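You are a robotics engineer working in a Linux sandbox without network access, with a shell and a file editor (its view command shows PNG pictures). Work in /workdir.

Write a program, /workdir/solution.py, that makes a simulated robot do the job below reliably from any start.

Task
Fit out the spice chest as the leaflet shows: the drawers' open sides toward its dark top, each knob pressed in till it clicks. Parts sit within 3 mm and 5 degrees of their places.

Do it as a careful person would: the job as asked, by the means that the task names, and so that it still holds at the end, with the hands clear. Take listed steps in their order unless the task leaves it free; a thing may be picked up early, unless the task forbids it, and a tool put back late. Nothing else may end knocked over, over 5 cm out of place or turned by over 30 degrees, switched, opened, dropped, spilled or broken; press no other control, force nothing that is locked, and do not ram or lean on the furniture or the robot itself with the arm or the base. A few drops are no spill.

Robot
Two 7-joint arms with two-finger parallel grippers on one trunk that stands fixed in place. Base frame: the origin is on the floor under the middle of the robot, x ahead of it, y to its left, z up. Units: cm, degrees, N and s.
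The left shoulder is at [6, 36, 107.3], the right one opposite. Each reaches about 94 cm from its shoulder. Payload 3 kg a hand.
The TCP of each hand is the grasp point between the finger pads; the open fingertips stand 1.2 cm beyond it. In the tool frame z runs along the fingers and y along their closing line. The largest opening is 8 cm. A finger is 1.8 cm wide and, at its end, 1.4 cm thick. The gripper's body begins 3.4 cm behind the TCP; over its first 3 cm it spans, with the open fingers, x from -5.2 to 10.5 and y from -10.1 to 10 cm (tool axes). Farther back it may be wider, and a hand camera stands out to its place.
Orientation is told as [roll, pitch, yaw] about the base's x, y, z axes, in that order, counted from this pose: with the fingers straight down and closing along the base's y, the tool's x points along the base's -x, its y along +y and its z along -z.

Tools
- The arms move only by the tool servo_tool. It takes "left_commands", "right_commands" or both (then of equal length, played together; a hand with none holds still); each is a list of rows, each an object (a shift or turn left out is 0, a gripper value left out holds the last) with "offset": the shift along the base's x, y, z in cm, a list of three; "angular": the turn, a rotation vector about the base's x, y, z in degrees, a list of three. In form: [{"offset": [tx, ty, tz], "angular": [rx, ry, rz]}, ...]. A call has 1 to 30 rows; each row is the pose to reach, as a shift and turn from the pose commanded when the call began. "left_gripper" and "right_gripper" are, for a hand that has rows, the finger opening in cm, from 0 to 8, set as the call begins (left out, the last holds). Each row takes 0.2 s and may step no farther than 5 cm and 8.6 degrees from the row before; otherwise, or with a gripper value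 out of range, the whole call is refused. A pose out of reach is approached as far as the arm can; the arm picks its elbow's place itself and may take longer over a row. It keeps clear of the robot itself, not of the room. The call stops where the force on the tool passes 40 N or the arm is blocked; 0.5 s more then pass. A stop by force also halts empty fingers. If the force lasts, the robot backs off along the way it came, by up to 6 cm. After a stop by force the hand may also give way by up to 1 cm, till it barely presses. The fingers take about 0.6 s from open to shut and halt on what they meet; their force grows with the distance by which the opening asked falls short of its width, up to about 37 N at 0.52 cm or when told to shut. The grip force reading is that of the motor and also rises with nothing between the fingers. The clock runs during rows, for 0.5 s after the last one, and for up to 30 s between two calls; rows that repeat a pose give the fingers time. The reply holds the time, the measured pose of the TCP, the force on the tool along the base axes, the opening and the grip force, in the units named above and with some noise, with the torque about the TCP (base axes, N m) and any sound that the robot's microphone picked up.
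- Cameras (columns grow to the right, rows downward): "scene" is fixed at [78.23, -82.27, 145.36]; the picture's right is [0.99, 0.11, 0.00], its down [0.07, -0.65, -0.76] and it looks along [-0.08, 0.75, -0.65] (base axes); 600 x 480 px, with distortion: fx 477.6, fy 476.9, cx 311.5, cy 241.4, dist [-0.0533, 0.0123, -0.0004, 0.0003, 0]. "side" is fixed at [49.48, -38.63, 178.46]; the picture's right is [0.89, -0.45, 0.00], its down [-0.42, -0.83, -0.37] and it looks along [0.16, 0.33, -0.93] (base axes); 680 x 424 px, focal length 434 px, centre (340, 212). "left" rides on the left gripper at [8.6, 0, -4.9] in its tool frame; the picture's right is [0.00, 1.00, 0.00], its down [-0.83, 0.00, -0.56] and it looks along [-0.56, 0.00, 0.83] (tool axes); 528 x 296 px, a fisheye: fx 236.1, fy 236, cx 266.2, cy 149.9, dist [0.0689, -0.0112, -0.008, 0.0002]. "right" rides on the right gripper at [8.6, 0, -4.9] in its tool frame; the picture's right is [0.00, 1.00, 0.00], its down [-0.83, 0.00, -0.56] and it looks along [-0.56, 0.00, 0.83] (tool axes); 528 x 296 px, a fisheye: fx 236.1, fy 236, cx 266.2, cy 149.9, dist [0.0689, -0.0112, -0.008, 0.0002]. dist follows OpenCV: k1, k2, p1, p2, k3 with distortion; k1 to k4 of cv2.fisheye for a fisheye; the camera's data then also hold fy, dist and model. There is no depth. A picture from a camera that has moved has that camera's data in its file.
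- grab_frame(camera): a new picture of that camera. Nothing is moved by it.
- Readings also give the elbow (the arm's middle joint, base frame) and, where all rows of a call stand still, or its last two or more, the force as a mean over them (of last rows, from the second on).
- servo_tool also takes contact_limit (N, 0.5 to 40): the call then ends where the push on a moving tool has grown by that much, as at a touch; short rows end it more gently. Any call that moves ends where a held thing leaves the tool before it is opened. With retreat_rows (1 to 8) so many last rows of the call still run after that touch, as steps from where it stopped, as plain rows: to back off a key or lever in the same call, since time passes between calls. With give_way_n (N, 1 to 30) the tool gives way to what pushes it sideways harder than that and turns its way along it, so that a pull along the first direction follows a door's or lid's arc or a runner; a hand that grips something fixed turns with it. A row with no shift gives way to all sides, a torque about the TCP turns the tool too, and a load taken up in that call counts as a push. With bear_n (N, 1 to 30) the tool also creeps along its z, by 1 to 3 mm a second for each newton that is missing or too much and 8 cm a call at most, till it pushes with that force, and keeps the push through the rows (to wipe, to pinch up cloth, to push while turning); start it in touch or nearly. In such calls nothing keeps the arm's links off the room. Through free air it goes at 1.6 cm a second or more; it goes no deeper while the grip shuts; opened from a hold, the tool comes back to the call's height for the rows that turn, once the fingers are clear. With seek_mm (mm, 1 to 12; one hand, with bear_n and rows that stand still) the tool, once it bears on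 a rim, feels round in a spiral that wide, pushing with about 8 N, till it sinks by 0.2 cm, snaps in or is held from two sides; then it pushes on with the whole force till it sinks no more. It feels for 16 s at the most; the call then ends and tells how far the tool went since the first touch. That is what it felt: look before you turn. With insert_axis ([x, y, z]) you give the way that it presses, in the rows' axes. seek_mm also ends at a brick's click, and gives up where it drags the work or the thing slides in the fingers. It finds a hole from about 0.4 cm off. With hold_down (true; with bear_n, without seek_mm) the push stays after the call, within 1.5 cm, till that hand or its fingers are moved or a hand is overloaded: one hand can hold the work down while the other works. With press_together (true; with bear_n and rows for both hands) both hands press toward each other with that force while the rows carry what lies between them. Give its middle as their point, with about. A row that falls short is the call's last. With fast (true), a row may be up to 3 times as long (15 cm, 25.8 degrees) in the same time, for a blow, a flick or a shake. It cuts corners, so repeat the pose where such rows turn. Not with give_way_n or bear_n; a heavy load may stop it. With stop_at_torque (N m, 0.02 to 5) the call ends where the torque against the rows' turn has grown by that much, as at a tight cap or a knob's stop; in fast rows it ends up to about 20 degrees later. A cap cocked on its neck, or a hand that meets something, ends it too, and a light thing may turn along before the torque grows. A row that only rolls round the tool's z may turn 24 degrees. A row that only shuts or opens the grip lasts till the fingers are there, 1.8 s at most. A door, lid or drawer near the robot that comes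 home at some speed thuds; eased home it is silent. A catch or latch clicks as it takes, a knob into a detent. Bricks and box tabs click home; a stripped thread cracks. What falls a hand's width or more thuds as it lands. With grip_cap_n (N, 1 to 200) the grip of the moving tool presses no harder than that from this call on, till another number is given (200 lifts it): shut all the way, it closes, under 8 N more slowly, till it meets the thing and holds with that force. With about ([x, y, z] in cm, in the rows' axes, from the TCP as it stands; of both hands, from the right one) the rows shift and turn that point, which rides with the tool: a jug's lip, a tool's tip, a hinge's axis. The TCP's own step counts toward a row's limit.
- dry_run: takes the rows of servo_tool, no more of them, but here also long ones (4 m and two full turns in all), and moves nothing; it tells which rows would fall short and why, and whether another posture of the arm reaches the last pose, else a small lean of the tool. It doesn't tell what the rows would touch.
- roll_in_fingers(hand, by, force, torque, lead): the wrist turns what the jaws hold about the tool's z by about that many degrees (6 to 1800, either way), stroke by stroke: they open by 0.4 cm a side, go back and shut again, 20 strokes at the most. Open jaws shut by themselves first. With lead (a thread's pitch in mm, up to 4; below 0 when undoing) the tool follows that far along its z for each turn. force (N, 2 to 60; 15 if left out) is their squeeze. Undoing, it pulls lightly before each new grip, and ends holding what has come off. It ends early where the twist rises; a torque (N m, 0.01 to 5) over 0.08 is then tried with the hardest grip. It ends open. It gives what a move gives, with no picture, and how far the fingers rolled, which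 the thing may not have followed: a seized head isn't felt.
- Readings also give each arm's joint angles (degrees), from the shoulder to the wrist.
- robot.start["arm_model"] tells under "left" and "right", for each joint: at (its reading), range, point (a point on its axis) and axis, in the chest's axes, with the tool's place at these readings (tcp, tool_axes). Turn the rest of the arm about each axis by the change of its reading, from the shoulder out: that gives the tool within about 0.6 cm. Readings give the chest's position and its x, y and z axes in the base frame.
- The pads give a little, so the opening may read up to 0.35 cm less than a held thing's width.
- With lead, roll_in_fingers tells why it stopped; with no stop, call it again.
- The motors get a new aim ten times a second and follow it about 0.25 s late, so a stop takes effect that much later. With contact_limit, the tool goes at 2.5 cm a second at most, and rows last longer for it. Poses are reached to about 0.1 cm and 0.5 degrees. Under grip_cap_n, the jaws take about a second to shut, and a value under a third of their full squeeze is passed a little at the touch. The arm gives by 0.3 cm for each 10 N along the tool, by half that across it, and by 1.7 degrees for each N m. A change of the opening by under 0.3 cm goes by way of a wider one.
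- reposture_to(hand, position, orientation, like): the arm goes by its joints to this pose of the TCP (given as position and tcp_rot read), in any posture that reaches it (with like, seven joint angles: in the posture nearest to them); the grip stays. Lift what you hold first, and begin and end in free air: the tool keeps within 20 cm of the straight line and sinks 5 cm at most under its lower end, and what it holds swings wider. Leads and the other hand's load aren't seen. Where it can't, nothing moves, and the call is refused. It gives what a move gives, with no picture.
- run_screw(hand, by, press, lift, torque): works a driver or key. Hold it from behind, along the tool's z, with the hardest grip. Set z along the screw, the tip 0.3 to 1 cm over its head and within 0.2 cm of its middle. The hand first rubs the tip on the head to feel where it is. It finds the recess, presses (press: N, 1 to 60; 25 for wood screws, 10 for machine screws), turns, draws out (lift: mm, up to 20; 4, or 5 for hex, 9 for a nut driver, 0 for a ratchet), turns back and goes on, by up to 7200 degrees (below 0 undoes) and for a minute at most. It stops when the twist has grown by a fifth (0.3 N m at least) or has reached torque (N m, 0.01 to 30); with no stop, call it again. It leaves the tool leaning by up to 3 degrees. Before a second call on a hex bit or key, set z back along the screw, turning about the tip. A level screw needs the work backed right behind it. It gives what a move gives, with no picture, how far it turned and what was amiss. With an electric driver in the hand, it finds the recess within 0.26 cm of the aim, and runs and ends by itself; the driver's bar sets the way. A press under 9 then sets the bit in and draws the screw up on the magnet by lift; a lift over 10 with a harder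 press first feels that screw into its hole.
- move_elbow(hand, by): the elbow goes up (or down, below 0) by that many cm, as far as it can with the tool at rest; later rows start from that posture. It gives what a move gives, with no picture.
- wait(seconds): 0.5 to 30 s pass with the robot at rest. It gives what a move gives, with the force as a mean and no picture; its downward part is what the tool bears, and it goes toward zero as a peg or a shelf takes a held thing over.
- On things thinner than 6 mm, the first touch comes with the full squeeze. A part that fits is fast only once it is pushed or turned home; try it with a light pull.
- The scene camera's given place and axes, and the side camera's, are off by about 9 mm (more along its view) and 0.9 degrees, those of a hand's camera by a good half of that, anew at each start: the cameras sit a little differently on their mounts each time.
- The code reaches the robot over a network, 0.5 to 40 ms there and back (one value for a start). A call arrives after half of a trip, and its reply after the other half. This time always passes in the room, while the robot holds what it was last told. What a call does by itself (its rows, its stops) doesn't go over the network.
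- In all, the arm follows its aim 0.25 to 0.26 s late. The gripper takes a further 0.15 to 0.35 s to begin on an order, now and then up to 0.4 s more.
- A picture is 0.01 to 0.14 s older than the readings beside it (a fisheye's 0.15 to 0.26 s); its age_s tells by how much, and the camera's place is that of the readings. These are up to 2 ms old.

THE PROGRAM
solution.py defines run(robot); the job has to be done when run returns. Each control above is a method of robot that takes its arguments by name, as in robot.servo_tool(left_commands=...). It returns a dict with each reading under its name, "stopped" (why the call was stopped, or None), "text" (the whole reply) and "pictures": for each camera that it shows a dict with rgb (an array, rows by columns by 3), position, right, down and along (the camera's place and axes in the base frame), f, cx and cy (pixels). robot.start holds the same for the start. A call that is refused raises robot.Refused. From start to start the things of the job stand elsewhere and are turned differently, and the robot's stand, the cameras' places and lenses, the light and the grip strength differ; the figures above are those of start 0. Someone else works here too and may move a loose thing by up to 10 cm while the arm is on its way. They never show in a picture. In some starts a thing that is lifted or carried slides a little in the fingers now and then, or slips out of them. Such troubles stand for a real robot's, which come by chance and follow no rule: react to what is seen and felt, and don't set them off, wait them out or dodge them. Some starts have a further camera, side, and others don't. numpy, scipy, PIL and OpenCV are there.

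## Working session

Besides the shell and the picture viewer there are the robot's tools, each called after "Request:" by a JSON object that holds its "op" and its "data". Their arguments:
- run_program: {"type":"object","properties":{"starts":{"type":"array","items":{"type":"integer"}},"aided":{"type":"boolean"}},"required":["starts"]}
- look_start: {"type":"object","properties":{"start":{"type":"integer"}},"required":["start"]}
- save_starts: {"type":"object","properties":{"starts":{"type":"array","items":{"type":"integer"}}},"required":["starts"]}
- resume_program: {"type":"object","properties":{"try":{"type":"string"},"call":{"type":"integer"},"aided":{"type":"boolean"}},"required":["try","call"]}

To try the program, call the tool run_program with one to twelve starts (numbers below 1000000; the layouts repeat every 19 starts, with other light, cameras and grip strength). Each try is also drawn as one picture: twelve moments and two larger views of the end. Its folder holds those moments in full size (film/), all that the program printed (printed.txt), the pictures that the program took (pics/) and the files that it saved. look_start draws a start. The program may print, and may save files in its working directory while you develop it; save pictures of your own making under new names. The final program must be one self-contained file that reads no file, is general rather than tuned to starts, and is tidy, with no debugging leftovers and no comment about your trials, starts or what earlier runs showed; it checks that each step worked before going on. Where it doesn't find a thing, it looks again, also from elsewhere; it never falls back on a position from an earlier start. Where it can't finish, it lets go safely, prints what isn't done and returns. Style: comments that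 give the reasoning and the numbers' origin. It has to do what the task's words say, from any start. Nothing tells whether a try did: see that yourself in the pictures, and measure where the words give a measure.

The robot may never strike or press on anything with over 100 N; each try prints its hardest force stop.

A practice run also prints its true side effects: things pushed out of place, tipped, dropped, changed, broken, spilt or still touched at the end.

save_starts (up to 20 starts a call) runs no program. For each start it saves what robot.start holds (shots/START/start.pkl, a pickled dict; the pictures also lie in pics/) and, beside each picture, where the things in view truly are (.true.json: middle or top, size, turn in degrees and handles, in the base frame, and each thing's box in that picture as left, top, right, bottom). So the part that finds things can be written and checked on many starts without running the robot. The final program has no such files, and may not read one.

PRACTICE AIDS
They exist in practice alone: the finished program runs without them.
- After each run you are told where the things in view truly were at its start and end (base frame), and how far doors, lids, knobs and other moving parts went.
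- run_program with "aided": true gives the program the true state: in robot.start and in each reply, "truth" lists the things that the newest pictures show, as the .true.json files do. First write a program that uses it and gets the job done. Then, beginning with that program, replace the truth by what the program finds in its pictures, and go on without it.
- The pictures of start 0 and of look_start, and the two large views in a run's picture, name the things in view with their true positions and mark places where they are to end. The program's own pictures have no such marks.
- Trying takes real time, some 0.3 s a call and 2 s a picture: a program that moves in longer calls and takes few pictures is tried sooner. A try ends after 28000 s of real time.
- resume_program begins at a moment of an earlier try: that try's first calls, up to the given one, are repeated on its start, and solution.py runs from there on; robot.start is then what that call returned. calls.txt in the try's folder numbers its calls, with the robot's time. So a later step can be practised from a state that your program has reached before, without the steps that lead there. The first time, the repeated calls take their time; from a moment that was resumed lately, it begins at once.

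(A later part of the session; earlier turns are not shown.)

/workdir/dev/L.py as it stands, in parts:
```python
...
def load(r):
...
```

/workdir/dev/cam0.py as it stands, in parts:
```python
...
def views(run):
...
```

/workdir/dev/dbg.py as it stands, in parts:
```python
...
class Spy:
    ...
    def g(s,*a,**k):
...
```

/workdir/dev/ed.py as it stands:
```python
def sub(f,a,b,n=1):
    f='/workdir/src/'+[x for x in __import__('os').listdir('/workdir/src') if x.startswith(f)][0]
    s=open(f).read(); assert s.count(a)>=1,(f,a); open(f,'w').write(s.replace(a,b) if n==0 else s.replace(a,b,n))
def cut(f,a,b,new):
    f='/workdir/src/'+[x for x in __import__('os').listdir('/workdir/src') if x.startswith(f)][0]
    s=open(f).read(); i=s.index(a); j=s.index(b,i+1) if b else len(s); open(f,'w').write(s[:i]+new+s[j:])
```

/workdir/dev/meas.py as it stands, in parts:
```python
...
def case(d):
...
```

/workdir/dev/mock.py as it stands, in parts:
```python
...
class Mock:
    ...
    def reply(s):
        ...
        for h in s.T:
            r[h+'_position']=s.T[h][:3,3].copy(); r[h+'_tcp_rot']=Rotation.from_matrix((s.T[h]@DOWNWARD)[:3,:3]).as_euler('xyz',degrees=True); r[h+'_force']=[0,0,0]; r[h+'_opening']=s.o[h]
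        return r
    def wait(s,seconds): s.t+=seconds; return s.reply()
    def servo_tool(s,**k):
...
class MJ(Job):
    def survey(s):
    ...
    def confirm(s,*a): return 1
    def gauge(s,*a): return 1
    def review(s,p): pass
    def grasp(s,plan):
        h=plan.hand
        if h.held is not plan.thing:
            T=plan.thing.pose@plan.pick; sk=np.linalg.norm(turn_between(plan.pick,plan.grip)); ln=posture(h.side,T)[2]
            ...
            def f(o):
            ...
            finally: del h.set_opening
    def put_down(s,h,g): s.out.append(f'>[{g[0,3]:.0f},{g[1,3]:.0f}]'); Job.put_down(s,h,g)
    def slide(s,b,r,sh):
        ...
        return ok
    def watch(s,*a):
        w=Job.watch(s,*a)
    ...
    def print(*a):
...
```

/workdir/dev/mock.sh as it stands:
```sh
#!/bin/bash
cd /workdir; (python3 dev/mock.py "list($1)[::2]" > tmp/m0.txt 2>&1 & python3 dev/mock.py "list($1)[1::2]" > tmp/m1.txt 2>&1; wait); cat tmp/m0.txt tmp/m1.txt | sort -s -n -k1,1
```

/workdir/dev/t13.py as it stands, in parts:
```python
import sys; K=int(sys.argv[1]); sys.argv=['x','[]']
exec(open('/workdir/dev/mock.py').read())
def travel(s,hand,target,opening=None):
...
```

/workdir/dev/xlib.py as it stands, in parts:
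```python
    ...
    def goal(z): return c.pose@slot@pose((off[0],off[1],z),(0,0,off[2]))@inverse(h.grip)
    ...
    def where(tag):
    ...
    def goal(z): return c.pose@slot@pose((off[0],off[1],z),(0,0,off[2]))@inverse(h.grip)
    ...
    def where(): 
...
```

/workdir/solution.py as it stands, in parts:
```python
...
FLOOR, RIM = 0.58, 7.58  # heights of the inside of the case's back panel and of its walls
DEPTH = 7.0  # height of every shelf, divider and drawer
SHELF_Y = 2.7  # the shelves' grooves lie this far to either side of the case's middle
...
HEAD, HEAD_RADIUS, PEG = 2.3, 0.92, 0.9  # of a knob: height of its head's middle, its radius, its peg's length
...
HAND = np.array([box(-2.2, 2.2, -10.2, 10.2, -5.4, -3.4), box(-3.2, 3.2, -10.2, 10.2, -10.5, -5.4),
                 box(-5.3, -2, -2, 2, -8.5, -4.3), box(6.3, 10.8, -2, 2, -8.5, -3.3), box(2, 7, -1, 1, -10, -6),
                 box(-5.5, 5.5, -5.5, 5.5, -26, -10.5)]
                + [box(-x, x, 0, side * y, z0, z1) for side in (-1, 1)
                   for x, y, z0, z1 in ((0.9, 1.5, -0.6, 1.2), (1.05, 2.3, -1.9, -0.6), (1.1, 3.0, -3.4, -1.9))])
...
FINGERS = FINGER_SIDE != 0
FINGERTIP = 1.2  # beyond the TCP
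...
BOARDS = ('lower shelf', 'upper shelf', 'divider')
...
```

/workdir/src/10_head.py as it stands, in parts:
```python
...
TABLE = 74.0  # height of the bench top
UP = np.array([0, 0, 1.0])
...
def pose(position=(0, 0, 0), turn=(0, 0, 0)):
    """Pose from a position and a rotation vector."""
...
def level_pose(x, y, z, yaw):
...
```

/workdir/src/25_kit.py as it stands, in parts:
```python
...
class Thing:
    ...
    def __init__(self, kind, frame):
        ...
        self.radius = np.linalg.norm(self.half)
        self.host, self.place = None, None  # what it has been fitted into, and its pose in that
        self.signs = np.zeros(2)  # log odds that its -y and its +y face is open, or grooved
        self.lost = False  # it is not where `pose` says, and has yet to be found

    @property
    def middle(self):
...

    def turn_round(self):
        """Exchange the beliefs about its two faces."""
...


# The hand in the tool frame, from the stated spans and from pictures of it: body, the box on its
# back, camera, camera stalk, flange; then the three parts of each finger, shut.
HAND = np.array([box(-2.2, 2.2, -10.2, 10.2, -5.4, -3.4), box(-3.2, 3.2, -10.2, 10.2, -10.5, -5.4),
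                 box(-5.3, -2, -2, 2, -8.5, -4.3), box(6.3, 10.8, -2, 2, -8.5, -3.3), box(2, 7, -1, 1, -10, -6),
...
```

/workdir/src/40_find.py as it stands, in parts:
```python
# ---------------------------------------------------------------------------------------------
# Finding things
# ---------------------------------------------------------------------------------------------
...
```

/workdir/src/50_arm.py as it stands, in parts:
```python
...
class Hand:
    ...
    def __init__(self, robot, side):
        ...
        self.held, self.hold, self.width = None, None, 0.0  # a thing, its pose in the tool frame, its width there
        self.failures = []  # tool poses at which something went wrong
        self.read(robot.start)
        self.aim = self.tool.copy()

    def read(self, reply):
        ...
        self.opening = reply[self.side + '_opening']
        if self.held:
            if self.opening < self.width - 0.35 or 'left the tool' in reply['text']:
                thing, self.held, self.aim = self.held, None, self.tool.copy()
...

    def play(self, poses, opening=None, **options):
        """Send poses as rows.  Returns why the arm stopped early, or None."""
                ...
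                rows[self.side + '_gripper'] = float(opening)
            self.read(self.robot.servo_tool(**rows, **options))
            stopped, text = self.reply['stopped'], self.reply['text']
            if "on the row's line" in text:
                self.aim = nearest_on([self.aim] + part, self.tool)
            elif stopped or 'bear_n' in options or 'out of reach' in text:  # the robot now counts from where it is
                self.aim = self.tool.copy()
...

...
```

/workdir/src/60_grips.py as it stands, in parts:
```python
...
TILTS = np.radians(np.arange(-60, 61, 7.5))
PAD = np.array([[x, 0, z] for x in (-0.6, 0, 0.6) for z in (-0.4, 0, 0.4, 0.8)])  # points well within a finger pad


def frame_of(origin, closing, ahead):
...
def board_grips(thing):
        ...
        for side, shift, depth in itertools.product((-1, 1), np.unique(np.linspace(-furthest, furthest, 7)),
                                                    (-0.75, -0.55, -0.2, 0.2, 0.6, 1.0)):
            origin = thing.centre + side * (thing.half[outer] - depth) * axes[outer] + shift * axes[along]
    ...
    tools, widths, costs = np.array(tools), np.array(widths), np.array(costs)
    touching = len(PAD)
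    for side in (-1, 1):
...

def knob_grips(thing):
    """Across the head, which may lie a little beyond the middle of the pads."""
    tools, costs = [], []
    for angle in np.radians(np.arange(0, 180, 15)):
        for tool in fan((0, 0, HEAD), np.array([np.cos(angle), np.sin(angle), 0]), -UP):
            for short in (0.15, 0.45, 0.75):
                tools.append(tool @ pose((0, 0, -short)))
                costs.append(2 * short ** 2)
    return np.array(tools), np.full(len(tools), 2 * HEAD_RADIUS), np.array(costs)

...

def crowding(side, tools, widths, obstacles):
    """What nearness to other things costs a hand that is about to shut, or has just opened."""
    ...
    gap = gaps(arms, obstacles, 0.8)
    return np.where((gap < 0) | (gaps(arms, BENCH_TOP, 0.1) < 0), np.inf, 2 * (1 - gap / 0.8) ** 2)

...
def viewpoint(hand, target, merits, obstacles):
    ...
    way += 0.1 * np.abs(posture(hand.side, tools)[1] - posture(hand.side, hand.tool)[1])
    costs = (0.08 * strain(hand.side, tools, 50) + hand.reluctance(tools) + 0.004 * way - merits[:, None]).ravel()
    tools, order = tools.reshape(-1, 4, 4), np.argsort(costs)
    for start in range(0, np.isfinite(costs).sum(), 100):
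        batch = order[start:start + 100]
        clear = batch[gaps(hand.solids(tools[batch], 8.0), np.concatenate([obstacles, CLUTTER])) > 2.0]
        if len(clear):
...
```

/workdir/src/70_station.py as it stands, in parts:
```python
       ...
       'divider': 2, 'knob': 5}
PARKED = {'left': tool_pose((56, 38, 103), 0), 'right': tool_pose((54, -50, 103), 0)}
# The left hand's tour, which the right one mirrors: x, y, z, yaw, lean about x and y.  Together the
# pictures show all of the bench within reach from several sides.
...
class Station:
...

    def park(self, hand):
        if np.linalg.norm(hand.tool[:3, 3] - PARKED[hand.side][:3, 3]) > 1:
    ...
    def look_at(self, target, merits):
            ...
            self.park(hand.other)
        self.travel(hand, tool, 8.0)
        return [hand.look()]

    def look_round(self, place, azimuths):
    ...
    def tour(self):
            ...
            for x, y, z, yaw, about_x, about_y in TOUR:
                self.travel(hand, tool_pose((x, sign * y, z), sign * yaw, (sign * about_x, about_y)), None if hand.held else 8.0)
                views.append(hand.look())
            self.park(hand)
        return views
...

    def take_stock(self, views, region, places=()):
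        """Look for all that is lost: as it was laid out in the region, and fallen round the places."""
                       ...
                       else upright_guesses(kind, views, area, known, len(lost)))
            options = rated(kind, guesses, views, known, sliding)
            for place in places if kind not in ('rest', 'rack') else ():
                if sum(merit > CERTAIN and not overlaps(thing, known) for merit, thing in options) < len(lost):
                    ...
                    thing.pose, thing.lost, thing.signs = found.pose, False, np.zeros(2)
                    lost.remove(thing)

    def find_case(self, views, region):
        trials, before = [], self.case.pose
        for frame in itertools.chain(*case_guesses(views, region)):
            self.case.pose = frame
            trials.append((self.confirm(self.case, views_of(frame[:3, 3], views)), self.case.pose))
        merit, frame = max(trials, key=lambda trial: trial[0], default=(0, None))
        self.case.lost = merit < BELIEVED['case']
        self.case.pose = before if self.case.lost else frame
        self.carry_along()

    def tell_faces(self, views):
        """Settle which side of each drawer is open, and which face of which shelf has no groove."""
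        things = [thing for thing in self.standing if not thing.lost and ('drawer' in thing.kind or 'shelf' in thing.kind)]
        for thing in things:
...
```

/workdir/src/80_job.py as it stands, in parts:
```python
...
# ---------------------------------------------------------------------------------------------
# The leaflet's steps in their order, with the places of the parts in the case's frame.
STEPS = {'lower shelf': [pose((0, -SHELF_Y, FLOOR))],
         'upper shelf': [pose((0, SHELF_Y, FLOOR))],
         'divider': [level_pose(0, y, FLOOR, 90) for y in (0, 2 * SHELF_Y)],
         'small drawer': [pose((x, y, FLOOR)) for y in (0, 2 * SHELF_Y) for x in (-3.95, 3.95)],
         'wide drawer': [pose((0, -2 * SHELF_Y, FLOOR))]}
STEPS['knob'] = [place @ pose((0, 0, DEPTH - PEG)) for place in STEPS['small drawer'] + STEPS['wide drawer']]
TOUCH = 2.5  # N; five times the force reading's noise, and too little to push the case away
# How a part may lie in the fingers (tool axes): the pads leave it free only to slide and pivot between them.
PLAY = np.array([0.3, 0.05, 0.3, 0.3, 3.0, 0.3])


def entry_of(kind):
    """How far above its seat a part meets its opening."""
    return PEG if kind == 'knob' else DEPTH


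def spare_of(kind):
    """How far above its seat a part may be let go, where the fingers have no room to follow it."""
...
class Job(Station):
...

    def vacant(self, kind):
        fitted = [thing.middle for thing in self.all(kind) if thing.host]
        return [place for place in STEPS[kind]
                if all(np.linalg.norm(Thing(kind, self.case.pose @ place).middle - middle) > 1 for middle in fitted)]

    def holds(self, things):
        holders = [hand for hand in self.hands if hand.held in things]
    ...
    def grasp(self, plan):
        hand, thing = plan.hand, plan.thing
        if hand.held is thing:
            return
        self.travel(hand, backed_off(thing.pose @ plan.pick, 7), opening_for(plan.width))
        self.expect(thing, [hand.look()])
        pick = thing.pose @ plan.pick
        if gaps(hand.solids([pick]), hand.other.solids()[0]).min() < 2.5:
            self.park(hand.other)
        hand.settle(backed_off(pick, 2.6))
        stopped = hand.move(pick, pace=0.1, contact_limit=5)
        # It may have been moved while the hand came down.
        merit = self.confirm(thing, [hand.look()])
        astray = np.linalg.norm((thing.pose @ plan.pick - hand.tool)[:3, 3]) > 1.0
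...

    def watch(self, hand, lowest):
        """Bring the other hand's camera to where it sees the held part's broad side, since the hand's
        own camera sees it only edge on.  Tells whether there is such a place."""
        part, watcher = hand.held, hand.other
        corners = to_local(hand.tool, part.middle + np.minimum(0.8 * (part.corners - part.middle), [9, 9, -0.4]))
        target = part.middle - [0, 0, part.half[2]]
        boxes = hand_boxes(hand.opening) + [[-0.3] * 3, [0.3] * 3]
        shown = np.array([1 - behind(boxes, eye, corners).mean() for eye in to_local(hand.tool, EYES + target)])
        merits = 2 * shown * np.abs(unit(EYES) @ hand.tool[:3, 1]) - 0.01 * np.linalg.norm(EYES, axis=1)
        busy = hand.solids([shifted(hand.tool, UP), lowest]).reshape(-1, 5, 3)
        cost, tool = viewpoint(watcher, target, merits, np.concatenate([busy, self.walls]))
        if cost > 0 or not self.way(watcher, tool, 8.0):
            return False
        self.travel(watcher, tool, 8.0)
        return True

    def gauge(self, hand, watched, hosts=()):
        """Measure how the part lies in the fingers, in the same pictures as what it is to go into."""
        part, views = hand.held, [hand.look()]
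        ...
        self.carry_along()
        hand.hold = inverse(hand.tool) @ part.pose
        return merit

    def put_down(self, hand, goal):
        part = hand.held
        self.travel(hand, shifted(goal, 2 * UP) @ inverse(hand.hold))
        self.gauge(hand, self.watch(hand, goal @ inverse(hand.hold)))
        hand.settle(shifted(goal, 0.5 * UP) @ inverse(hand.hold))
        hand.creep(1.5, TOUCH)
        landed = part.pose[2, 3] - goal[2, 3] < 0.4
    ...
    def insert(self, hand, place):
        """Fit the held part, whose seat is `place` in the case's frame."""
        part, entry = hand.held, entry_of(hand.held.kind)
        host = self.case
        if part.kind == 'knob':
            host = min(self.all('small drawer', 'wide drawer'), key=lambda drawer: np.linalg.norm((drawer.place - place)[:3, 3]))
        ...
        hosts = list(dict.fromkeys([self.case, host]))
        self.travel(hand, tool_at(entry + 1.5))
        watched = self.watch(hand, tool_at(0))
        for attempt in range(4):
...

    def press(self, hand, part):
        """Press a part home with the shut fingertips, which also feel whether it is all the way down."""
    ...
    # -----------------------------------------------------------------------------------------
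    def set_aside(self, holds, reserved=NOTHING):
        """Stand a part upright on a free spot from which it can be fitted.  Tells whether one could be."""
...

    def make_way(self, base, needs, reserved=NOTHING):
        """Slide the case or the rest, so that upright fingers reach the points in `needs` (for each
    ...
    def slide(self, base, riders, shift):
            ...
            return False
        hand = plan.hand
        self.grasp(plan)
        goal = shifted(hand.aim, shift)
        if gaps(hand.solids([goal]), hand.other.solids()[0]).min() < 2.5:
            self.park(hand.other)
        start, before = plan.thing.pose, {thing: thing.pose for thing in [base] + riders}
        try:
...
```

```bash
cd /workdir; cp -r src old/src_before_regrasp; python3 - <<'EOF'
exec(open('/workdir/dev/ed.py').read())
# --- kit
sub('25',"""        self.lost = False  # it is not where `pose` says, and has yet to be found
""","""        self.lost = False  # it is not where `pose` says, and has yet to be found
        self.home = False  # it has been felt to be all the way down in its place
""")
sub('25',"""        self.host, self.place = None, None  # what it has been fitted into, and its pose in that
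""","""        self.host = None  # the case, once it is in there
        self.place = None  # its pose in the case, once it is on its way there
""")
sub('25',"""    def turn_round(self):""",'''    def stances(self, rank):
        """Ways to rest on the bench with its middle over the origin: upright, or one or two regrasps
        short of that.  The last resort is to leave it as it is turned."""
        side = LYING if self.kind == 'knob' else 90
        turns = ([(0, 0, 0)], [(0, side, 0), (0, -side, 0)], [(180, 0, 0)] + [(90, 0, 0), (-90, 0, 0)] * (side == 90),
                 [turn_between(np.eye(4), self.pose)])[rank]
        frames = [pose(turn=turn) @ pose(-self.centre * [1, 1, rank > 0]) for turn in turns]
        return [shifted(frame, (TABLE - min(0, to_world(frame, self.shape.points)[:, 2].min())) * UP) for frame in frames]

    def turn_round(self):''')
sub('25',"""

# The hand in the tool frame,""",'''

# The leaflet's steps in their order, with the places of the parts in the case's frame.
STEPS = {'lower shelf': [pose((0, -SHELF_Y, FLOOR))],
         'upper shelf': [pose((0, SHELF_Y, FLOOR))],
         'divider': [level_pose(0, y, FLOOR, 90) for y in (0, 2 * SHELF_Y)],
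         'small drawer': [pose((x, y, FLOOR)) for y in (0, 2 * SHELF_Y) for x in (-3.95, 3.95)],
         'wide drawer': [pose((0, -2 * SHELF_Y, FLOOR))]}
STEPS['knob'] = [place @ pose((0, 0, DEPTH - PEG)) for place in STEPS['small drawer'] + STEPS['wide drawer']]


def entry_of(kind):
    """How far above its seat a part meets its opening."""
    return PEG if kind == 'knob' else DEPTH


# The hand in the tool frame,''')
# --- arm
sub('50',"""        self.failures = []  # tool poses at which something went wrong
""","""        self.failures = []  # tool poses at which something went wrong
        self.clicked = False  # since this was last cleared
""")
cut('50',"""        if self.held:
            if self.opening <""","    def play(",'''        self.clicked |= 'snap' in reply['text']
        if self.held:
            thing, before = self.held, self.held.middle
            thing.pose = self.tool @ self.hold
            if self.opening < self.width - 0.35 or 'left the tool' in reply['text']:
                self.held, self.aim, thing.lost = None, self.tool.copy(), True
                way = before - thing.middle  # the hand has gone on by some 10 cm before a loss is noticed
                thing.pose = shifted(thing.pose, min(10, np.linalg.norm(way)) * unit(way))
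                thing.pose[2, 3] += TABLE - thing.corners[:, 2].min()
                raise Mishap(f'the {thing.kind} slipped out of the fingers', thing.middle)

''')
sub('50',"""            self.read(self.robot.servo_tool(**rows, **options))
""","""            try:
                self.read(self.robot.servo_tool(**rows, **options))
            except self.robot.Refused as refusal:
                raise Mishap(f'a move was refused: {refusal}') from None
""")
# --- grips
sub('60',"""  # points well within a finger pad
""","""  # points well within a finger pad
PAD_CORNERS = np.array([[x, 0, 1.0] for x in (-0.7, 0.7)])  # all that a leaning finger gets onto a flat board
""")
sub('60',"(-0.75, -0.55, -0.2, 0.2, 0.6, 1.0)","(-1.0, -0.8, -0.55, -0.2, 0.2, 0.6, 1.0)")
cut('60',"    touching = len(PAD)","\n\ndef knob_grips",'''
    def touching(spots):
        """How many of these spots lie on wood, on the finger that has fewer."""
        pads = spots + np.multiply.outer(np.outer((-1, 1), widths / 2 - 0.25), axes[1])[..., None, :]
        pads = pads @ tools[:, :3, :3].transpose(0, 2, 1) + tools[:, None, :3, 3]
        on_wood = depth_in(thing.shape.boxes, pads.reshape(-1, 3)).max(axis=1) > 0
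        return on_wood.reshape(pads.shape[:3]).sum(axis=2).min(axis=0)

    area = touching(PAD)
    keep = (area >= 3) | (touching(PAD_CORNERS) > 0) & (widths > 1) & (thing.kind in BOARDS)
    keep &= gaps(solids(HAND[~FINGERS], tools), solids_of([thing]), 0.6) > 0.4
    return tools[keep], widths[keep], (costs + 0.06 * (len(PAD) - area) + 1.0 * (area < 3))[keep]
''')
sub('60',"""        for tool in fan((0, 0, HEAD), np.array([np.cos(angle), np.sin(angle), 0]), -UP):
            for short in (0.15, 0.45, 0.75):
                tools.append(tool @ pose((0, 0, -short)))
                costs.append(2 * short ** 2)
""","""        for tool in fan((0, 0, HEAD), np.array([np.cos(angle), np.sin(angle), 0]), -UP, np.radians(np.arange(-165, 166, 7.5))):
            for short in (0.15, 0.45, 0.75):
                tools.append(tool @ pose((0, 0, -short)))
                costs.append(2 * short ** 2)
""")
# --- station
sub('70',"""    def take_stock(self, views, region, places=()):""",'''    def vacant(self, kind):
        fitted = [thing.middle for thing in self.all(kind) if thing.host]
        return [place for place in STEPS[kind]
                if all(np.linalg.norm(Thing(kind, self.case.pose @ place).middle - middle) > 1 for middle in fitted)]

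    def take_stock(self, views, region, places=()):''')
sub('70',"""            options = rated(kind, guesses, views, known, sliding)
""","""            guesses += [[self.case.pose @ thing.place] for thing in lost if thing.place is not None]
            options = rated(kind, guesses, views, known, sliding)
""")
sub('70',"""                    lost.remove(thing)

""",'''                    lost.remove(thing)
                    self.note_if_in(thing)

    def note_if_in(self, part):
        """A part that has slipped over its opening may well have dropped into it."""
        if part.place is not None:
            seated = Thing(part.kind, self.case.pose @ part.place)
            offset, lined_up = part.middle - seated.middle, np.abs(part.pose[:3, :3].T @ seated.pose[:3, :3]).diagonal()
            if (np.linalg.norm(offset[:2]) < 0.6 and offset[2] < entry_of(part.kind) - 0.3
                    and (part.pose[2, 2] > 0.95 if part.kind == 'knob' else lined_up.min() > 0.99)):
                part.host, part.pose = self.case, seated.pose
            else:
                part.place = None

''')
# --- job
cut('80',"# The leaflet's steps","TOUCH =","")
cut('80',"def entry_of","def spare_of","")
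cut('80',"    def vacant","    def holds","")
sub('80',"""        stopped = hand.move(pick, pace=0.1, contact_limit=5)
""","""        hand.move(pick, pace=0.1, contact_limit=5)
        stopped = np.linalg.norm((pick - hand.tool)[:3, 3]) > 0.4
""")
cut('80',"    def watch(","    def gauge(",'''    def watch(self, hand, lowest):
        """Bring the other hand's camera to where it sees the held part's broad side, since the hand's
        own camera sees it only edge on.  Tells whether it got to such a place."""
        part, watcher = hand.held, hand.other
        corners = to_local(hand.tool, part.middle + np.minimum(0.8 * (part.corners - part.middle), [9, 9, -0.4]))
        target = np.r_[part.middle[:2], part.corners[:, 2].min()]
        boxes = hand_boxes(hand.opening) + [[-0.3] * 3, [0.3] * 3]
        shown = np.array([1 - behind(boxes, eye, corners).mean() for eye in to_local(hand.tool, EYES + target)])
        merits = 2 * shown * np.abs(unit(EYES) @ hand.tool[:3, 1]) - 0.01 * np.linalg.norm(EYES, axis=1)
        busy = hand.solids([shifted(hand.tool, UP), lowest]).reshape(-1, 5, 3)
        cost, tool = viewpoint(watcher, target, merits, np.concatenate([busy, self.walls]))
        arrived = cost < 0 and bool(self.way(watcher, tool, 8.0)) and self.tries(self.travel, watcher, tool, 8.0)
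        if gaps(watcher.solids(), busy)[0] < 1.0:  # the arm picks its elbow's place itself
            self.park(watcher)
            return False
        return arrived

''')
sub('70',"""    def park(self, hand):""",'''    @staticmethod
    def tries(move, *arguments):
        """Make a move of an empty hand that the job can do without.  Tells whether it worked."""
        try:
            move(*arguments)
        except Mishap:
            return False
        return True

    def park(self, hand):''')
sub('70',"""        self.travel(hand, tool, 8.0)
        return [hand.look()]
""","""        return [hand.look()] if self.tries(self.travel, hand, tool, 8.0) else []
""")
sub('70',"""                self.travel(hand, tool_pose((x, sign * y, z), sign * yaw, (sign * about_x, about_y)), None if hand.held else 8.0)
                views.append(hand.look())
""","""                tool = tool_pose((x, sign * y, z), sign * yaw, (sign * about_x, about_y))
                if not hand.held and self.tries(self.travel, hand, tool, 8.0):
                    views.append(hand.look())
""")
sub('80',"""        hand.hold = inverse(hand.tool) @ part.pose
        return merit
""","""        hand.hold = inverse(hand.tool) @ part.pose
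        if 'drawer' in part.kind:
            read_faces(part, views, self.scene)
            if part.signs[0] > part.signs[1]:
                part.turn_round()
                hand.hold = inverse(hand.tool) @ part.pose
                raise Mishap(f'the {part.kind} is the other way round')
        return merit
""")
sub('80',"""        part, entry = hand.held, entry_of(hand.held.kind)
        host = self.case
""","""        part, entry = hand.held, entry_of(hand.held.kind)
        host, part.place, hand.clicked = self.case, place, False
""")
sub('80',"""    def put_down(self, hand, goal):
        part = hand.held
""","""    def put_down(self, hand, goal):
        part, hand.held.place = hand.held, None
""")
cut('80',"    def press(","    # -----------------------------------------------------------------------------------------\n    # Making room",'''    def touch_top(self, part):
        """Bring the shut fingers of the hand that has the easier reach over a part.  Returns that hand."""
        above, options = np.r_[part.middle[:2], part.corners[:, 2].max() + FINGERTIP], []
        leans = [(0, 0)] + [lean * np.array([np.cos(angle), np.sin(angle)]) for lean in (15, 30, 45) for angle in np.arange(8) * np.pi / 4]
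        tools = np.array([tool_pose(above, yaw, lean) for yaw in range(0, 360, 30) for lean in leans])
        for hand in self.hands:
            costs = strain(hand.side, shifted(tools, 7 * UP)) + hand.reluctance(shifted(tools, 7 * UP))
            costs += crowding(hand.side, tools, np.zeros(len(tools)), self.obstacles(part, fitted=False))
            options.append((costs.min(), hand, tools[costs.argmin()]))
        cost, hand, tool = min(options, key=lambda option: option[0])
        if np.isinf(cost):
            raise Mishap(f'no finger gets to the {part.kind}', part.middle)
        self.travel(hand, shifted(tool, 7 * UP), 0.0)
        return hand

    def press(self, hand, part):
        """Press a part home with the shut fingertips, which also feel whether it is all the way down."""
        top = part.corners[:, 2].max()
        tips = solids(hand_boxes(0.0)[FINGERS], hand.tool)
        under = hand.tool[2, 3] - (tips[:, 3, 2] - (np.abs(tips[:, :3, 2]) * tips[:, 4]).sum(axis=1)).min()
        target = hand.tool.copy()
        target[:3, 3] = np.r_[part.middle[:2] - FINGERTIP * hand.tool[:2, 2], top + under]
        hand.set_opening(0)
        hand.move(shifted(target, max(2.5, hand.aim[2, 3] - target[2, 3]) * UP))
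        hand.move(shifted(target, 0.4 * UP), pace=0.08, contact_limit=6)
        for force in (8, 20):
            touched = hand.creep(hand.tool[2, 3] - target[2, 3] + 0.7, force)
            proud = hand.tool[2, 3] - target[2, 3]  # at home it is within 0.1 of nothing
            if not touched or proud < 0.18 and (hand.clicked or part.kind != 'knob'):
                break
        hand.move(shifted(hand.aim, 4 * UP))
        part.home = bool(touched) and -0.5 < proud < 0.28
        if not part.home:
            part.host, part.place, part.lost = None, None, True
            raise Mishap(f'the {part.kind} is not felt at home', part.middle)

''')
cut('80',"    def set_aside(","    def make_way(",'''    def stands(self, part, rank, obstacles):
        """Poses in which a part could be left, with their costs: spot by spot, the best first."""
        spots = np.array([[x, y, 0] for x in range(58, 82, 2) for y in range(-48, 49, 2)], float)
        tops = to_world(self.case.pose, [place[:3, 3] + DEPTH * UP for place in self.vacant(part.kind)])
        lean = 12 * (rank > 0)  # the hand that is to turn it will lean, and needs reach to spare
        costs = 0.03 * np.linalg.norm(spots[:, :2] - part.middle[:2], axis=1) + np.min(
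            [np.maximum(0, upright_stretch(hand.side, spots + (TABLE + 2 * part.half[2]) * UP) - STRETCH + 2 + lean) / (1 + lean)
             + 0.3 * max(0, upright_stretch(hand.side, tops).min() - STRETCH) for hand in self.hands], axis=0)
        turns = np.array([level_pose(0, 0, 0, yaw) @ stance for stance in part.stances(rank) for yaw in range(0, 360, 45)])
        frames = shifted(np.tile(turns, (len(spots), 1, 1, 1)), spots[:, None])
        shapes = solids(part.bounds, frames.reshape(-1, 4, 4))
        room = gaps(shapes, obstacles, 6.0 + lean / 2).reshape(len(spots), -1)
        front = (shapes[:, 0, 3, 0] - (np.abs(shapes[:, 0, :3, 0]) * shapes[:, 0, 4]).sum(axis=1)).reshape(room.shape)
        costs = np.where((room > 2.5) & (front > self.front + 4), costs[:, None] + 0.5 * (room.max() - room), np.inf)
        for _ in range(8):
            best = costs.min(axis=1).argmin()
            free = np.isfinite(costs[best])
            if free.any():
                symmetries = part.symmetries() if rank or part.kind != 'knob' else [np.eye(4)]
                yield (frames[best, free, None] @ symmetries).reshape(-1, 4, 4), np.repeat(costs[best, free], len(symmetries))
            costs[np.linalg.norm(spots - spots[best], axis=1) < 5] = np.inf

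    def staging(self, holds, ranks, reserved):
        """A plan that leaves a part on a free spot, as near to upright as one grip gets it, and so that
        the next grip can get it nearer still."""
        part, obstacles = holds[0].thing, holds[0].obstacles
        holds = [hold for hold in holds if len(hold.grips)]
        for rank in range(ranks if holds else 0):
            for goals, costs in self.stands(part, rank, np.concatenate([obstacles, reserved])):
                for _ in range(3):
                    plan = cheapest(hold.best(goals, costs) for hold in holds)
                    if not plan:
                        break
                    there = Thing(part.kind, plan.goal)
                    if rank in (0, 3) or self.staging([Holds(hand, there, obstacles) for hand in self.hands], rank, reserved):
                        return plan
                    costs = np.where((goals[:, :3, :3] * plan.goal[:3, :3]).sum(axis=(1, 2)) > 2.5, np.inf, costs)
        return None

    def set_aside(self, holds, reserved=NOTHING):
        """Put a part on a free spot from which it can be fitted.  Tells whether there was a way to."""
        plan = self.staging(holds, 4, reserved)
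        if plan:
            if plan.hand.held is not plan.thing:
                self.grasp(plan)
                self.lift(plan.hand)
            self.put_down(plan.hand, plan.goal)
        return bool(plan)

''')
sub('80',"""        if hand.held is thing:
            return
        self.travel(hand, backed_off""","""        self.travel(hand, backed_off""")
EOF
python3 - <<'EOF'
s=open('/workdir/dev/mock.py').read()
s=s.replace("r[h+'_opening']=s.o[h]\n","r[h+'_opening']=s.o[h]; r[h+'_elbow']=SHOULDER[h]+30*UP\n")
s=s.replace("    def review(s,p): pass\n","    def review(s,p): pass\n    def press(s,h,p): p.home=True\n    def inspect(s): pass\n")
s=s.replace("s.out.append(f'>[{g[0,3]:.0f},{g[1,3]:.0f}]')","s.out.append(f'>[{g[0,3]:.0f},{g[1,3]:.0f}'+(' '+'xyz'[np.abs(g[2,:3]).argmax()]+str(round(tilt_of(g))) if tilt_of(g)>1 else '')+']')")
open('/workdir/dev/mock.py','w').write(s)
EOF
timeout 550 dev/mock.sh "range(19)"
```

```text
0 FAIL cpu8 t29 n14 Rsd >[70,-42] Lsd !the right hand did not arrive: no way is free Lsd !the right hand did not arrive: no way is free Lsd !the right hand did not arrive: no way is free Lsd !the right hand did not arrive: no way is free 
1 OK cpu22 t427 n195 Lc ~case[-5,0] Lus ~rest[-1,0] Lls Lus Ld Ld Rsd Rsd Rsd Rsd12°sk10(4.7) Rwd8° Lk nw Lk nw Lk nw Lk nw Lc(3.4) ~case[5,-5] Rk8° 
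2 OK cpu19 t427 n201 Rwd >[62,-22] nw Lc ~case[-4,0] Lus ~rest[-5,0] Lls Lus Ld Ld Rsd Rsd Rsd Rsd Rwd8° Lk nw Lk Lk Lk nw Lk15° 
3 OK cpu14 t489 n214 Rsd >[78,-38] Lk23°(5.6) >[68,20] Lc8° ~case[-11,-12] Lus ~rest[-4,-7] Lls Lus Ld Ld Rsd Rsdx Rsd15° Rsd15° Rwd8° Lk nw Lk nw Lk nw Lk Lk15° 
4 OK cpu12 t404 n182 Lus ~rest[-5,1] Lls Lus Ld Ld Rsd Rsd Rsd8° Rsd15°x Rwd Lk nw Lk Lk nw Lk Lk8° 
5 OK cpu13 t441 n204 Rk22° >[60,-34] nw Lc ~case[-3,-1] Lus ~rest[-2,0] Lls Lus Ld Ld Rsd Rsd Rsd8° Rsd15°x Rwd8° Rk nw Lk Lk Lk Lk8° 
6 OK cpu14 t497 n211 Rk8° >[66,-34] nw Lk >[70,42] nw Lc ~case[-7,0] Lls Lus Ld Ld Rsd Rsd Rsdx Rsd15°x Lwd8° Rk Lk Lk Lk Lk15° 
7 OK cpu13 t413 n190 Lc ~case[-4,-2] Lus ~rest[-3,0] Lls8° Lus Ld Ld Lsd Rsd Rsd Rsd15°x(3.4) Rwd Lk Lk Lk nw Lk nw Lk37°(6.3) 
8 OK cpu17 t439 n194 Lus ~rest[-3,0] Lls Lus Ld Ld Rsd Rsd Rsd Rsd15°x Rwd Lk Lk Lk Rk Lc8°(3.3) ~case[-2,-8] Lk38°(6.8) 
9 OK cpu19 t460 n207 Rsd >[62,-36] Rsd >[72,-44] Lc ~case[-4,-3] Lls Lus Ld Ld Rsd Rsd Rsd Rsdx Rwd9°sk5 Lk nw Lk nw Lk Lk nw Lk15° 
10 OK cpu16 t454 n207 Rwd >[66,-44] Lc ~case[-5,0] Lls Lus Ld Ld Rsd Rsd Rsd Rsd31°sk10(7.7) >[80,-22] Rsd8° Rwd Lk nw Lk nw Lk Lk Lk23°(3.7) 
11 OK cpu17 t450 n202 Lk8° >[60,46] nw Lus ~rest[-5,0] Lls Lus Ld Ld Rsd Rsd Rsd8° Rsdx Rwd Lk nw Lk Lk Lk Rc(3.2) ~case[0,-6] Lk 
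12 OK cpu16 t469 n212 Lk23°(4.5) >[60,-26] Lc ~case[-4,-2] Lus ~rest[-1,1] Lls8° Lus Ld Ld Lsd Rsd Rsd15°x Rsd22°(3.4) >[80,-24] Rsd Rwd8° Rk Lk nw Lk nw Lk nw Lk23°(3.3) 
13 OK cpu15 t450 n196 Rwd >[62,-30] nw Lc ~case[-5,0] Lls8° Lus Ld Ld Lsd Rsd Rsd Rsd25°sk10(7.2) Rwd Lk Lk Lk8° Lk8° Lk15° 
14 FAIL cpu15 t376 n172 Lus ~rest[-3,0] Lls8° Lus Ld Ld Rsd Rsd Rsd15°(3.9) Rsd30°x(7.5) Rwd Lk Lk Lk Lk Rk23°(3.8) !the right hand did not arrive: no way is free Rk23°(3.8) !the right hand did not arrive: no way is free Rk23°(3.8) !the right hand did not arrive: no way is free Rk23°(3.8) !the right hand did not arrive: no way is free 
15 OK cpu16 t523 n229 Lk >[70,42] nw Rk38°(7.5) >[64,-46] Rk >[78,-36] nw Lc ~case[-7,0] Lus ~rest[-2,2] Lls8° Lus Ld Ld Rsd Lsd Rsd Rsd8° Rwd8° Lk Rk Rk Lk8° nw Lk23°(3.1) 
16 OK cpu14 t471 n224 Rsd >[80,-48] Lk >[72,34] nw Rc ~case[-10,1] Lus ~rest[-1,1] Lls8° Lus Ld Ld Rsd Rsd Rsd Rsd15° Rwd Lk Lk Lk8° nw Lk15°(3.7) Lk45°(9.4) >[80,36] nw Lk8° 
17 OK cpu16 t490 n215 Lk23°(3.7) >[76,42] nw Rk8° >[76,-44] nw Lc ~case[-6,0] Lus ~rest[-4,0] Lls Lus Ld Ld Rsd Rsd Rsd Rsd15°x Rwd8° Lk Lk Lk Rk nw Lk 
18 OK cpu13 t448 n205 Rwd >[62,-24] nw Rsd >[66,-40] Lc ~case[-9,-11] Lls Lus Ld Ld8° Rsd Rsd Rsd7° Rsd8°x nw Rwd Lk nw Lk Lk Lk8° nw Lk23°(3.1) 
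```

```bash
cd /workdir; cat > dev/t26.py <<'EOF'
__name__='x'; exec(open('/workdir/dev/mock.py').read())
import traceback
for k in eval(sys.argv[1]):
    r=Mock(k); j=MJ(r); j.k=k; j.robot=r; j.out=[]; j.survey()
    tv=j.travel
    def travel(h,t,o=None):
        try: tv(h,t,o)
        except Mishap:
            print(k,h.side,h.aim[:3,3],tool_angles(h.side,h.aim),'->',t[:3,3],tool_angles(h.side,t),'other',h.other.aim[:3,3],tool_angles(h.other.side,h.other.aim),[f.name for f in traceback.extract_stack()[-4:]])
            b=h.solids([h.aim,t],o); print(gaps(b,h.other.solids()[0],9),gaps(b,j.walls),gaps(b,j.obstacles())); raise KeyboardInterrupt
    j.travel=travel
    try: j.work()
    except KeyboardInterrupt: pass
EOF
python3 dev/t26.py "[0,14]"
```

```text
Traceback (most recent call last):
  File "/workdir/dev/t26.py", line 12, in <module>
    try: j.work()
         ~~~~~~^^
  File "/workdir/src/80_job.py", line 405, in work
    self.survey()
    ~~~~~~~~~~~^^
  File "<string>", line 44, in survey
IndexError: list index out of range
```

```bash
cd /workdir; sed -i 's/j.out=\[\]; j.survey()/j.out=[]/' dev/t26.py; python3 dev/t26.py "[0,14]"
```

```text
0 right [ 70.  -42.   86.4] [ 0. -0. 90.] -> [ 54. -50. 103.] [ 0. -0.  0.] other [ 46.385 -39.806  91.946] [-17.192 -32.752  20.627] ['travel', 'travel', 'park', 'travel']
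[4 1] [3. 3.] [3. 3.]
14 right [ 67.161 -16.656  96.725] [ 29.537   5.208 100.   ] -> [60.916 10.12  83.993] [-17.236 -14.463 130.   ] other [ 56.  38. 103.] [ 0. -0.  0.] ['advance', 'grasp', 'grasp', 'travel']
[9 1] [3. 3.] [3.    1.441]
```

```bash
cd /workdir; python3 - <<'EOF'
exec(open('/workdir/dev/ed.py').read())
sub('70',"""PARKED = {'left': tool_pose((56, 38, 103), 0), 'right': tool_pose((54, -50, 103), 0)}
""","")
sub('60',"""def crowding(side, tools, widths, obstacles):""","""# Where each hand waits, and the room that it then takes from the other one, which has to pass under it.
PARKED = {'left': tool_pose((56, 38, 103), 0), 'right': tool_pose((54, -50, 103), 0)}
TAKEN = {side: grown(arm_solids(other, np.array([shifted(PARKED[other], -drop * UP) for drop in (0, 8)]), 8.0), 2.0).reshape(-1, 5, 3)
         for side, other in (('left', 'right'), ('right', 'left'))}


def crowding(side, tools, widths, obstacles):""")
sub('60',"""    return np.where((gap < 0) | (gaps(arms, BENCH_TOP, 0.1) < 0), np.inf,""","""    return np.where((gap < 0) | (gaps(arms, np.concatenate([BENCH_TOP, TAKEN[side]]), 0.1) < 0), np.inf,""")
sub('60',"""    costs = (0.08 * strain(hand.side, tools, 50) + hand.reluctance(tools) + 0.004 * way - merits[:, None]).ravel()
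""","""    across = ramp(-np.sign(SHOULDER[hand.side][1]) * tools[..., 1, 3], 20, 40)  # it would fence the other arm in
    costs = (0.08 * strain(hand.side, tools, 50) + hand.reluctance(tools) + 0.004 * way + 2 * across - merits[:, None]).ravel()
""")
sub('60',"np.concatenate([obstacles, CLUTTER])","np.concatenate([obstacles, CLUTTER, TAKEN[hand.side]])")
cut('70',"    def travel(","    @staticmethod",'''    def travel(self, hand, target, opening=None, ask=True):
        """Go by a free way.  With `ask`, the other hand gives way if it has to."""
        stops = self.way(hand, target, opening)
        if not stops and ask and not hand.other.held:
            if not self.tries(self.park, hand.other, False):
                self.park(hand, False)
                self.park(hand.other, False)
            stops = self.way(hand, target, opening)
        stopped = hand.move(*stops, opening=opening) if stops else 'no way is free'
        if stopped or np.linalg.norm(hand.tool[:3, 3] - target[:3, 3]) > 1 or np.linalg.norm(turn_between(hand.tool, target)) > 3:
            hand.failures.append(target)
            raise Mishap(f'the {hand.side} hand did not arrive: {stopped or "out of reach"}')

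''')
sub('70',"""    def park(self, hand):
        if np.linalg.norm(hand.tool[:3, 3] - PARKED[hand.side][:3, 3]) > 1:
            self.travel(hand, PARKED[hand.side])
""","""    def park(self, hand, ask=True):
        if np.linalg.norm(hand.tool[:3, 3] - PARKED[hand.side][:3, 3]) > 1:
            self.travel(hand, PARKED[hand.side], ask=ask)

    def clear_for(self, hand, tools):
        \"\"\"Send the other hand away if it would be close to this one at these poses.\"\"\"
        if gaps(hand.solids(tools), hand.other.solids()[0]).min() < 2.5:
            self.park(hand.other, not hand.held)
""")
sub('80',"""        self.travel(hand, backed_off(thing.pose @ plan.pick, 7), opening_for(plan.width))
        self.expect(thing, [hand.look()])
        pick = thing.pose @ plan.pick
        if gaps(hand.solids([pick]), hand.other.solids()[0]).min() < 2.5:
            self.park(hand.other)
""","""        self.clear_for(hand, [thing.pose @ plan.pick])
        self.travel(hand, backed_off(thing.pose @ plan.pick, 7), opening_for(plan.width))
        self.expect(thing, [hand.look()])
        pick = thing.pose @ plan.pick
""")
sub('80',"""        hand = plan.hand
        self.grasp(plan)
        goal = shifted(hand.aim, shift)
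        if gaps(hand.solids([goal]), hand.other.solids()[0]).min() < 2.5:
            self.park(hand.other)
""","""        hand = plan.hand
        self.clear_for(hand, [plan.goal @ plan.grip])
        self.grasp(plan)
        goal = shifted(hand.aim, shift)
""")
sub('80',"""            self.park(watcher)
""","""            self.park(watcher, False)
""")
sub('80',"""        self.travel(hand, shifted(goal, 2 * UP) @ inverse(hand.hold))
""","""        self.clear_for(hand, [goal @ inverse(hand.hold)])
        self.travel(hand, shifted(goal, 2 * UP) @ inverse(hand.hold))
""")
sub('80',"""        self.travel(hand, tool_at(entry + 1.5))
""","""        self.clear_for(hand, [tool_at(0)])
        self.travel(hand, tool_at(entry + 1.5))
""")
sub('80',"""        self.travel(hand, shifted(tool, 7 * UP), 0.0)
""","""        self.clear_for(hand, [tool])
        self.travel(hand, shifted(tool, 7 * UP), 0.0)
""")
EOF
cat > dev/mock2.py <<'EOF'
__name__='x'; exec(open('/workdir/dev/mock.py').read())
import builtins
D=pickle.load(open('/workdir/dev/drops0.pkl','rb'))+pickle.load(open('/workdir/dev/drops1.pkl','rb'))
print=builtins.print
for name,sc,idx,front,walls in D[int(sys.argv[1])::2]:
    if sys.argv[2:] and name not in sys.argv[2:]: continue
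    r=Mock(int(name[:2])); j=MJ(r); j.robot=r; j.out=[]; t0=time.time()
    j.things=[Thing(k,p) for k,p in sc]; j.case=j.things[0]; j.rest=j.all('rest')[0]; j.front,j.walls=front,walls; t=j.things[idx]
    if abs(t.pose[2,2])>.99 and t.corners[:,2].min()<TABLE+1 and (t.kind in BOARDS or t.pose[2,2]>0): continue
    for h in j.hands: j.park(h)
    st=f'{name} {t.kind} up{t.pose[2,:3].round(1)} low {t.corners[:,2].min()-TABLE:.1f}'
    try:
        for _ in range(5):
            if not (j.set_aside(j.holds([t])) or j.out.append('U') or j.uncover(t)): j.out.append('STUCK'); break
            if t.pose[2,2]**2>.999 and abs(t.corners[:,2].min()-TABLE)<.3 and (t.kind in BOARDS or t.pose[2,2]>0): break
    except Mishap as m: j.out.append('!'+str(m))
    print(st,f'cpu{time.time()-t0:.0f}',' '.join(j.out),sorted(set(r.notes))[::3] or '',flush=True)
EOF
timeout 550 python3 dev/mock2.py 0 > tmp/o0 2>&1 & timeout 550 python3 dev/mock2.py 1 > tmp/o1 2>&1; wait; sort tmp/o0 tmp/o1
```

```text
20.0 upper shelf up[-0.  -0.9  0.4] low 2.2 cpu13 U Lls7°(3.3) >[80,42] U Rsd >[78,-48] nw U Rc ~case[3,-9] Lus44°(12.3) >[60,-2 x90] Lus53°(7.3) >[60,0 z180] 
20.1 wide drawer up[-0.5  0.8  0. ] low 0.4 cpu5 Rwd20°(8.4) >[61,-41 x90] Rwd45°(8.0) >[64,-44] nw 
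20.3 knob up[-0. -0. -1.] low 0.2 cpu26 U Rwd20°(8.4) >[61,-41 x90] U Rsd16°sk5(4.2) >[80,-48] nw U Rc8° ~case[8,-4] U Rc ~case[1,0] U Rc8° ~case[1,0] 
20.6 knob up[-1.  -0.   0.2] low -0.5 cpu8 Lk >[65,49 x76] nw Lk !the left hand did not arrive: no way is free 
20.7 divider up[-1.   0.  -0.1] low 0.0 cpu3 Ld45°(12.0) >[80,40] 
21.0 divider up[ 1.  -0.  -0.1] low 0.0 cpu2 Ld6°(4.7) >[82,50 x90] nw Ld45°(7.1) >[80,48] nw 
21.3 knob up[ 0. -0.  1.] low 2.5 cpu1 Lk1° >[80,46] nw 
21.5 small drawer up[-1.  0.  0.] low 0.5 cpu1 Lsd37°(9.2) >[64,-26] 
21.6 knob up[-1.   0.   0.2] low -0.5 cpu8 U Ld >[74,44] U Lus7° >[62,-24] Lk(4.3) >[63,47 x76] nw Lk >[63,47 x76] nw Lk >[63,47 x76] nw 
21.7 divider up[-0.  -0.2 -1. ] low 0.5 cpu6 U Rsd >[80,-32] U Rsd7° >[66,-30] U Rsd >[68,-42] U Rc ~case[0,-11] U Lsd37°(10.4) >[72,46] 
24.0 divider up[-0. -1. -0.] low 0.0 cpu9 U Lls7°(4.2) >[80,48] nw U Lus >[66,46] U Ld >[74,38] U Rc ~case[0,-2] Ld6°(10.4) >[77,12 y91] 
24.2 small drawer up[-0. -1.  0.] low 0.3 cpu2 U STUCK 
24.3 knob up[-1.  -0.1  0.3] low 0.0 cpu12 U Lls7°(4.2) >[80,48] nw U Lus >[78,40] U Ld7° >[68,48] U Rsd >[78,-22] U Rc ~case[0,-3] 
24.7 divider up[-0.  -0.9 -0.4] low 2.1 cpu3 Ld19°(8.4) >[84,46 y90] Ld45°(12.5) >[80,46] nw 
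24.8 lower shelf up[-0.   0.9  0.4] low 2.0 cpu0 U STUCK 
30.0 divider up[-0. -1.  0.] low -0.0 cpu49 U Rsd >[80,-18] U Lc ~case[0,-7] Ld2°(5.3) >[74,15 y89] Ld2°(5.1) >[74,15 y89] Ld2°(5.1) >[74,15 y89] 
30.2 knob up[-1.   0.   0.2] low -0.5 cpu1 U STUCK 
30.3 upper shelf up[ 0.6 -0.  -0.8] low 0.5 cpu1 Rus20° >[62,-22 z180] 
30.4 small drawer up[-1.  0.  0.] low -0.0 cpu2 Rsd >[64,-42 x90] Rsd45°(6.7) >[64,-38] 
30.5 divider up[-0.1  1.  -0. ] low -0.1 cpu28 Ld3°(9.6) >[73,48 y91] nw Ld3°(8.0) >[73,48 y91] nw Ld3°(8.0) >[73,48 y91] nw Ld3°(8.0) >[73,48 y91] nw Ld3°(8.0) >[73,48 y91] nw 
35.0 upper shelf up[ 0.3  0.9 -0.4] low 0.1 cpu3 U Lls8°(4.0) >[80,40] U Ld >[62,-2] Lus36°(15.5) >[68,-24 x90] Rus45°(9.3) >[76,-48 z180] 
35.1 wide drawer up[-1.  0.  0.] low 0.5 cpu1 Rwd45°(8.1) >[62,-34] 
35.2 small drawer up[-0.  1. -0.] low -0.1 cpu3 Rsd7°x(4.3) >[66,-32 y90] Lsd52°x(10.5) >[66,-28] 
35.5 knob up[-1.   0.   0.2] low -0.5 cpu25 U Rsdx >[62,-32] Rk1° >[60,-15 x76] nw Lk1° >[60,-15 x76] Lk1° >[60,-15 x76] Lk1° >[60,-15 x76] 
35.7 lower shelf up[-0.2  0.   1. ] low -0.1 cpu1 Lls19°(5.7) >[60,-38] 
```

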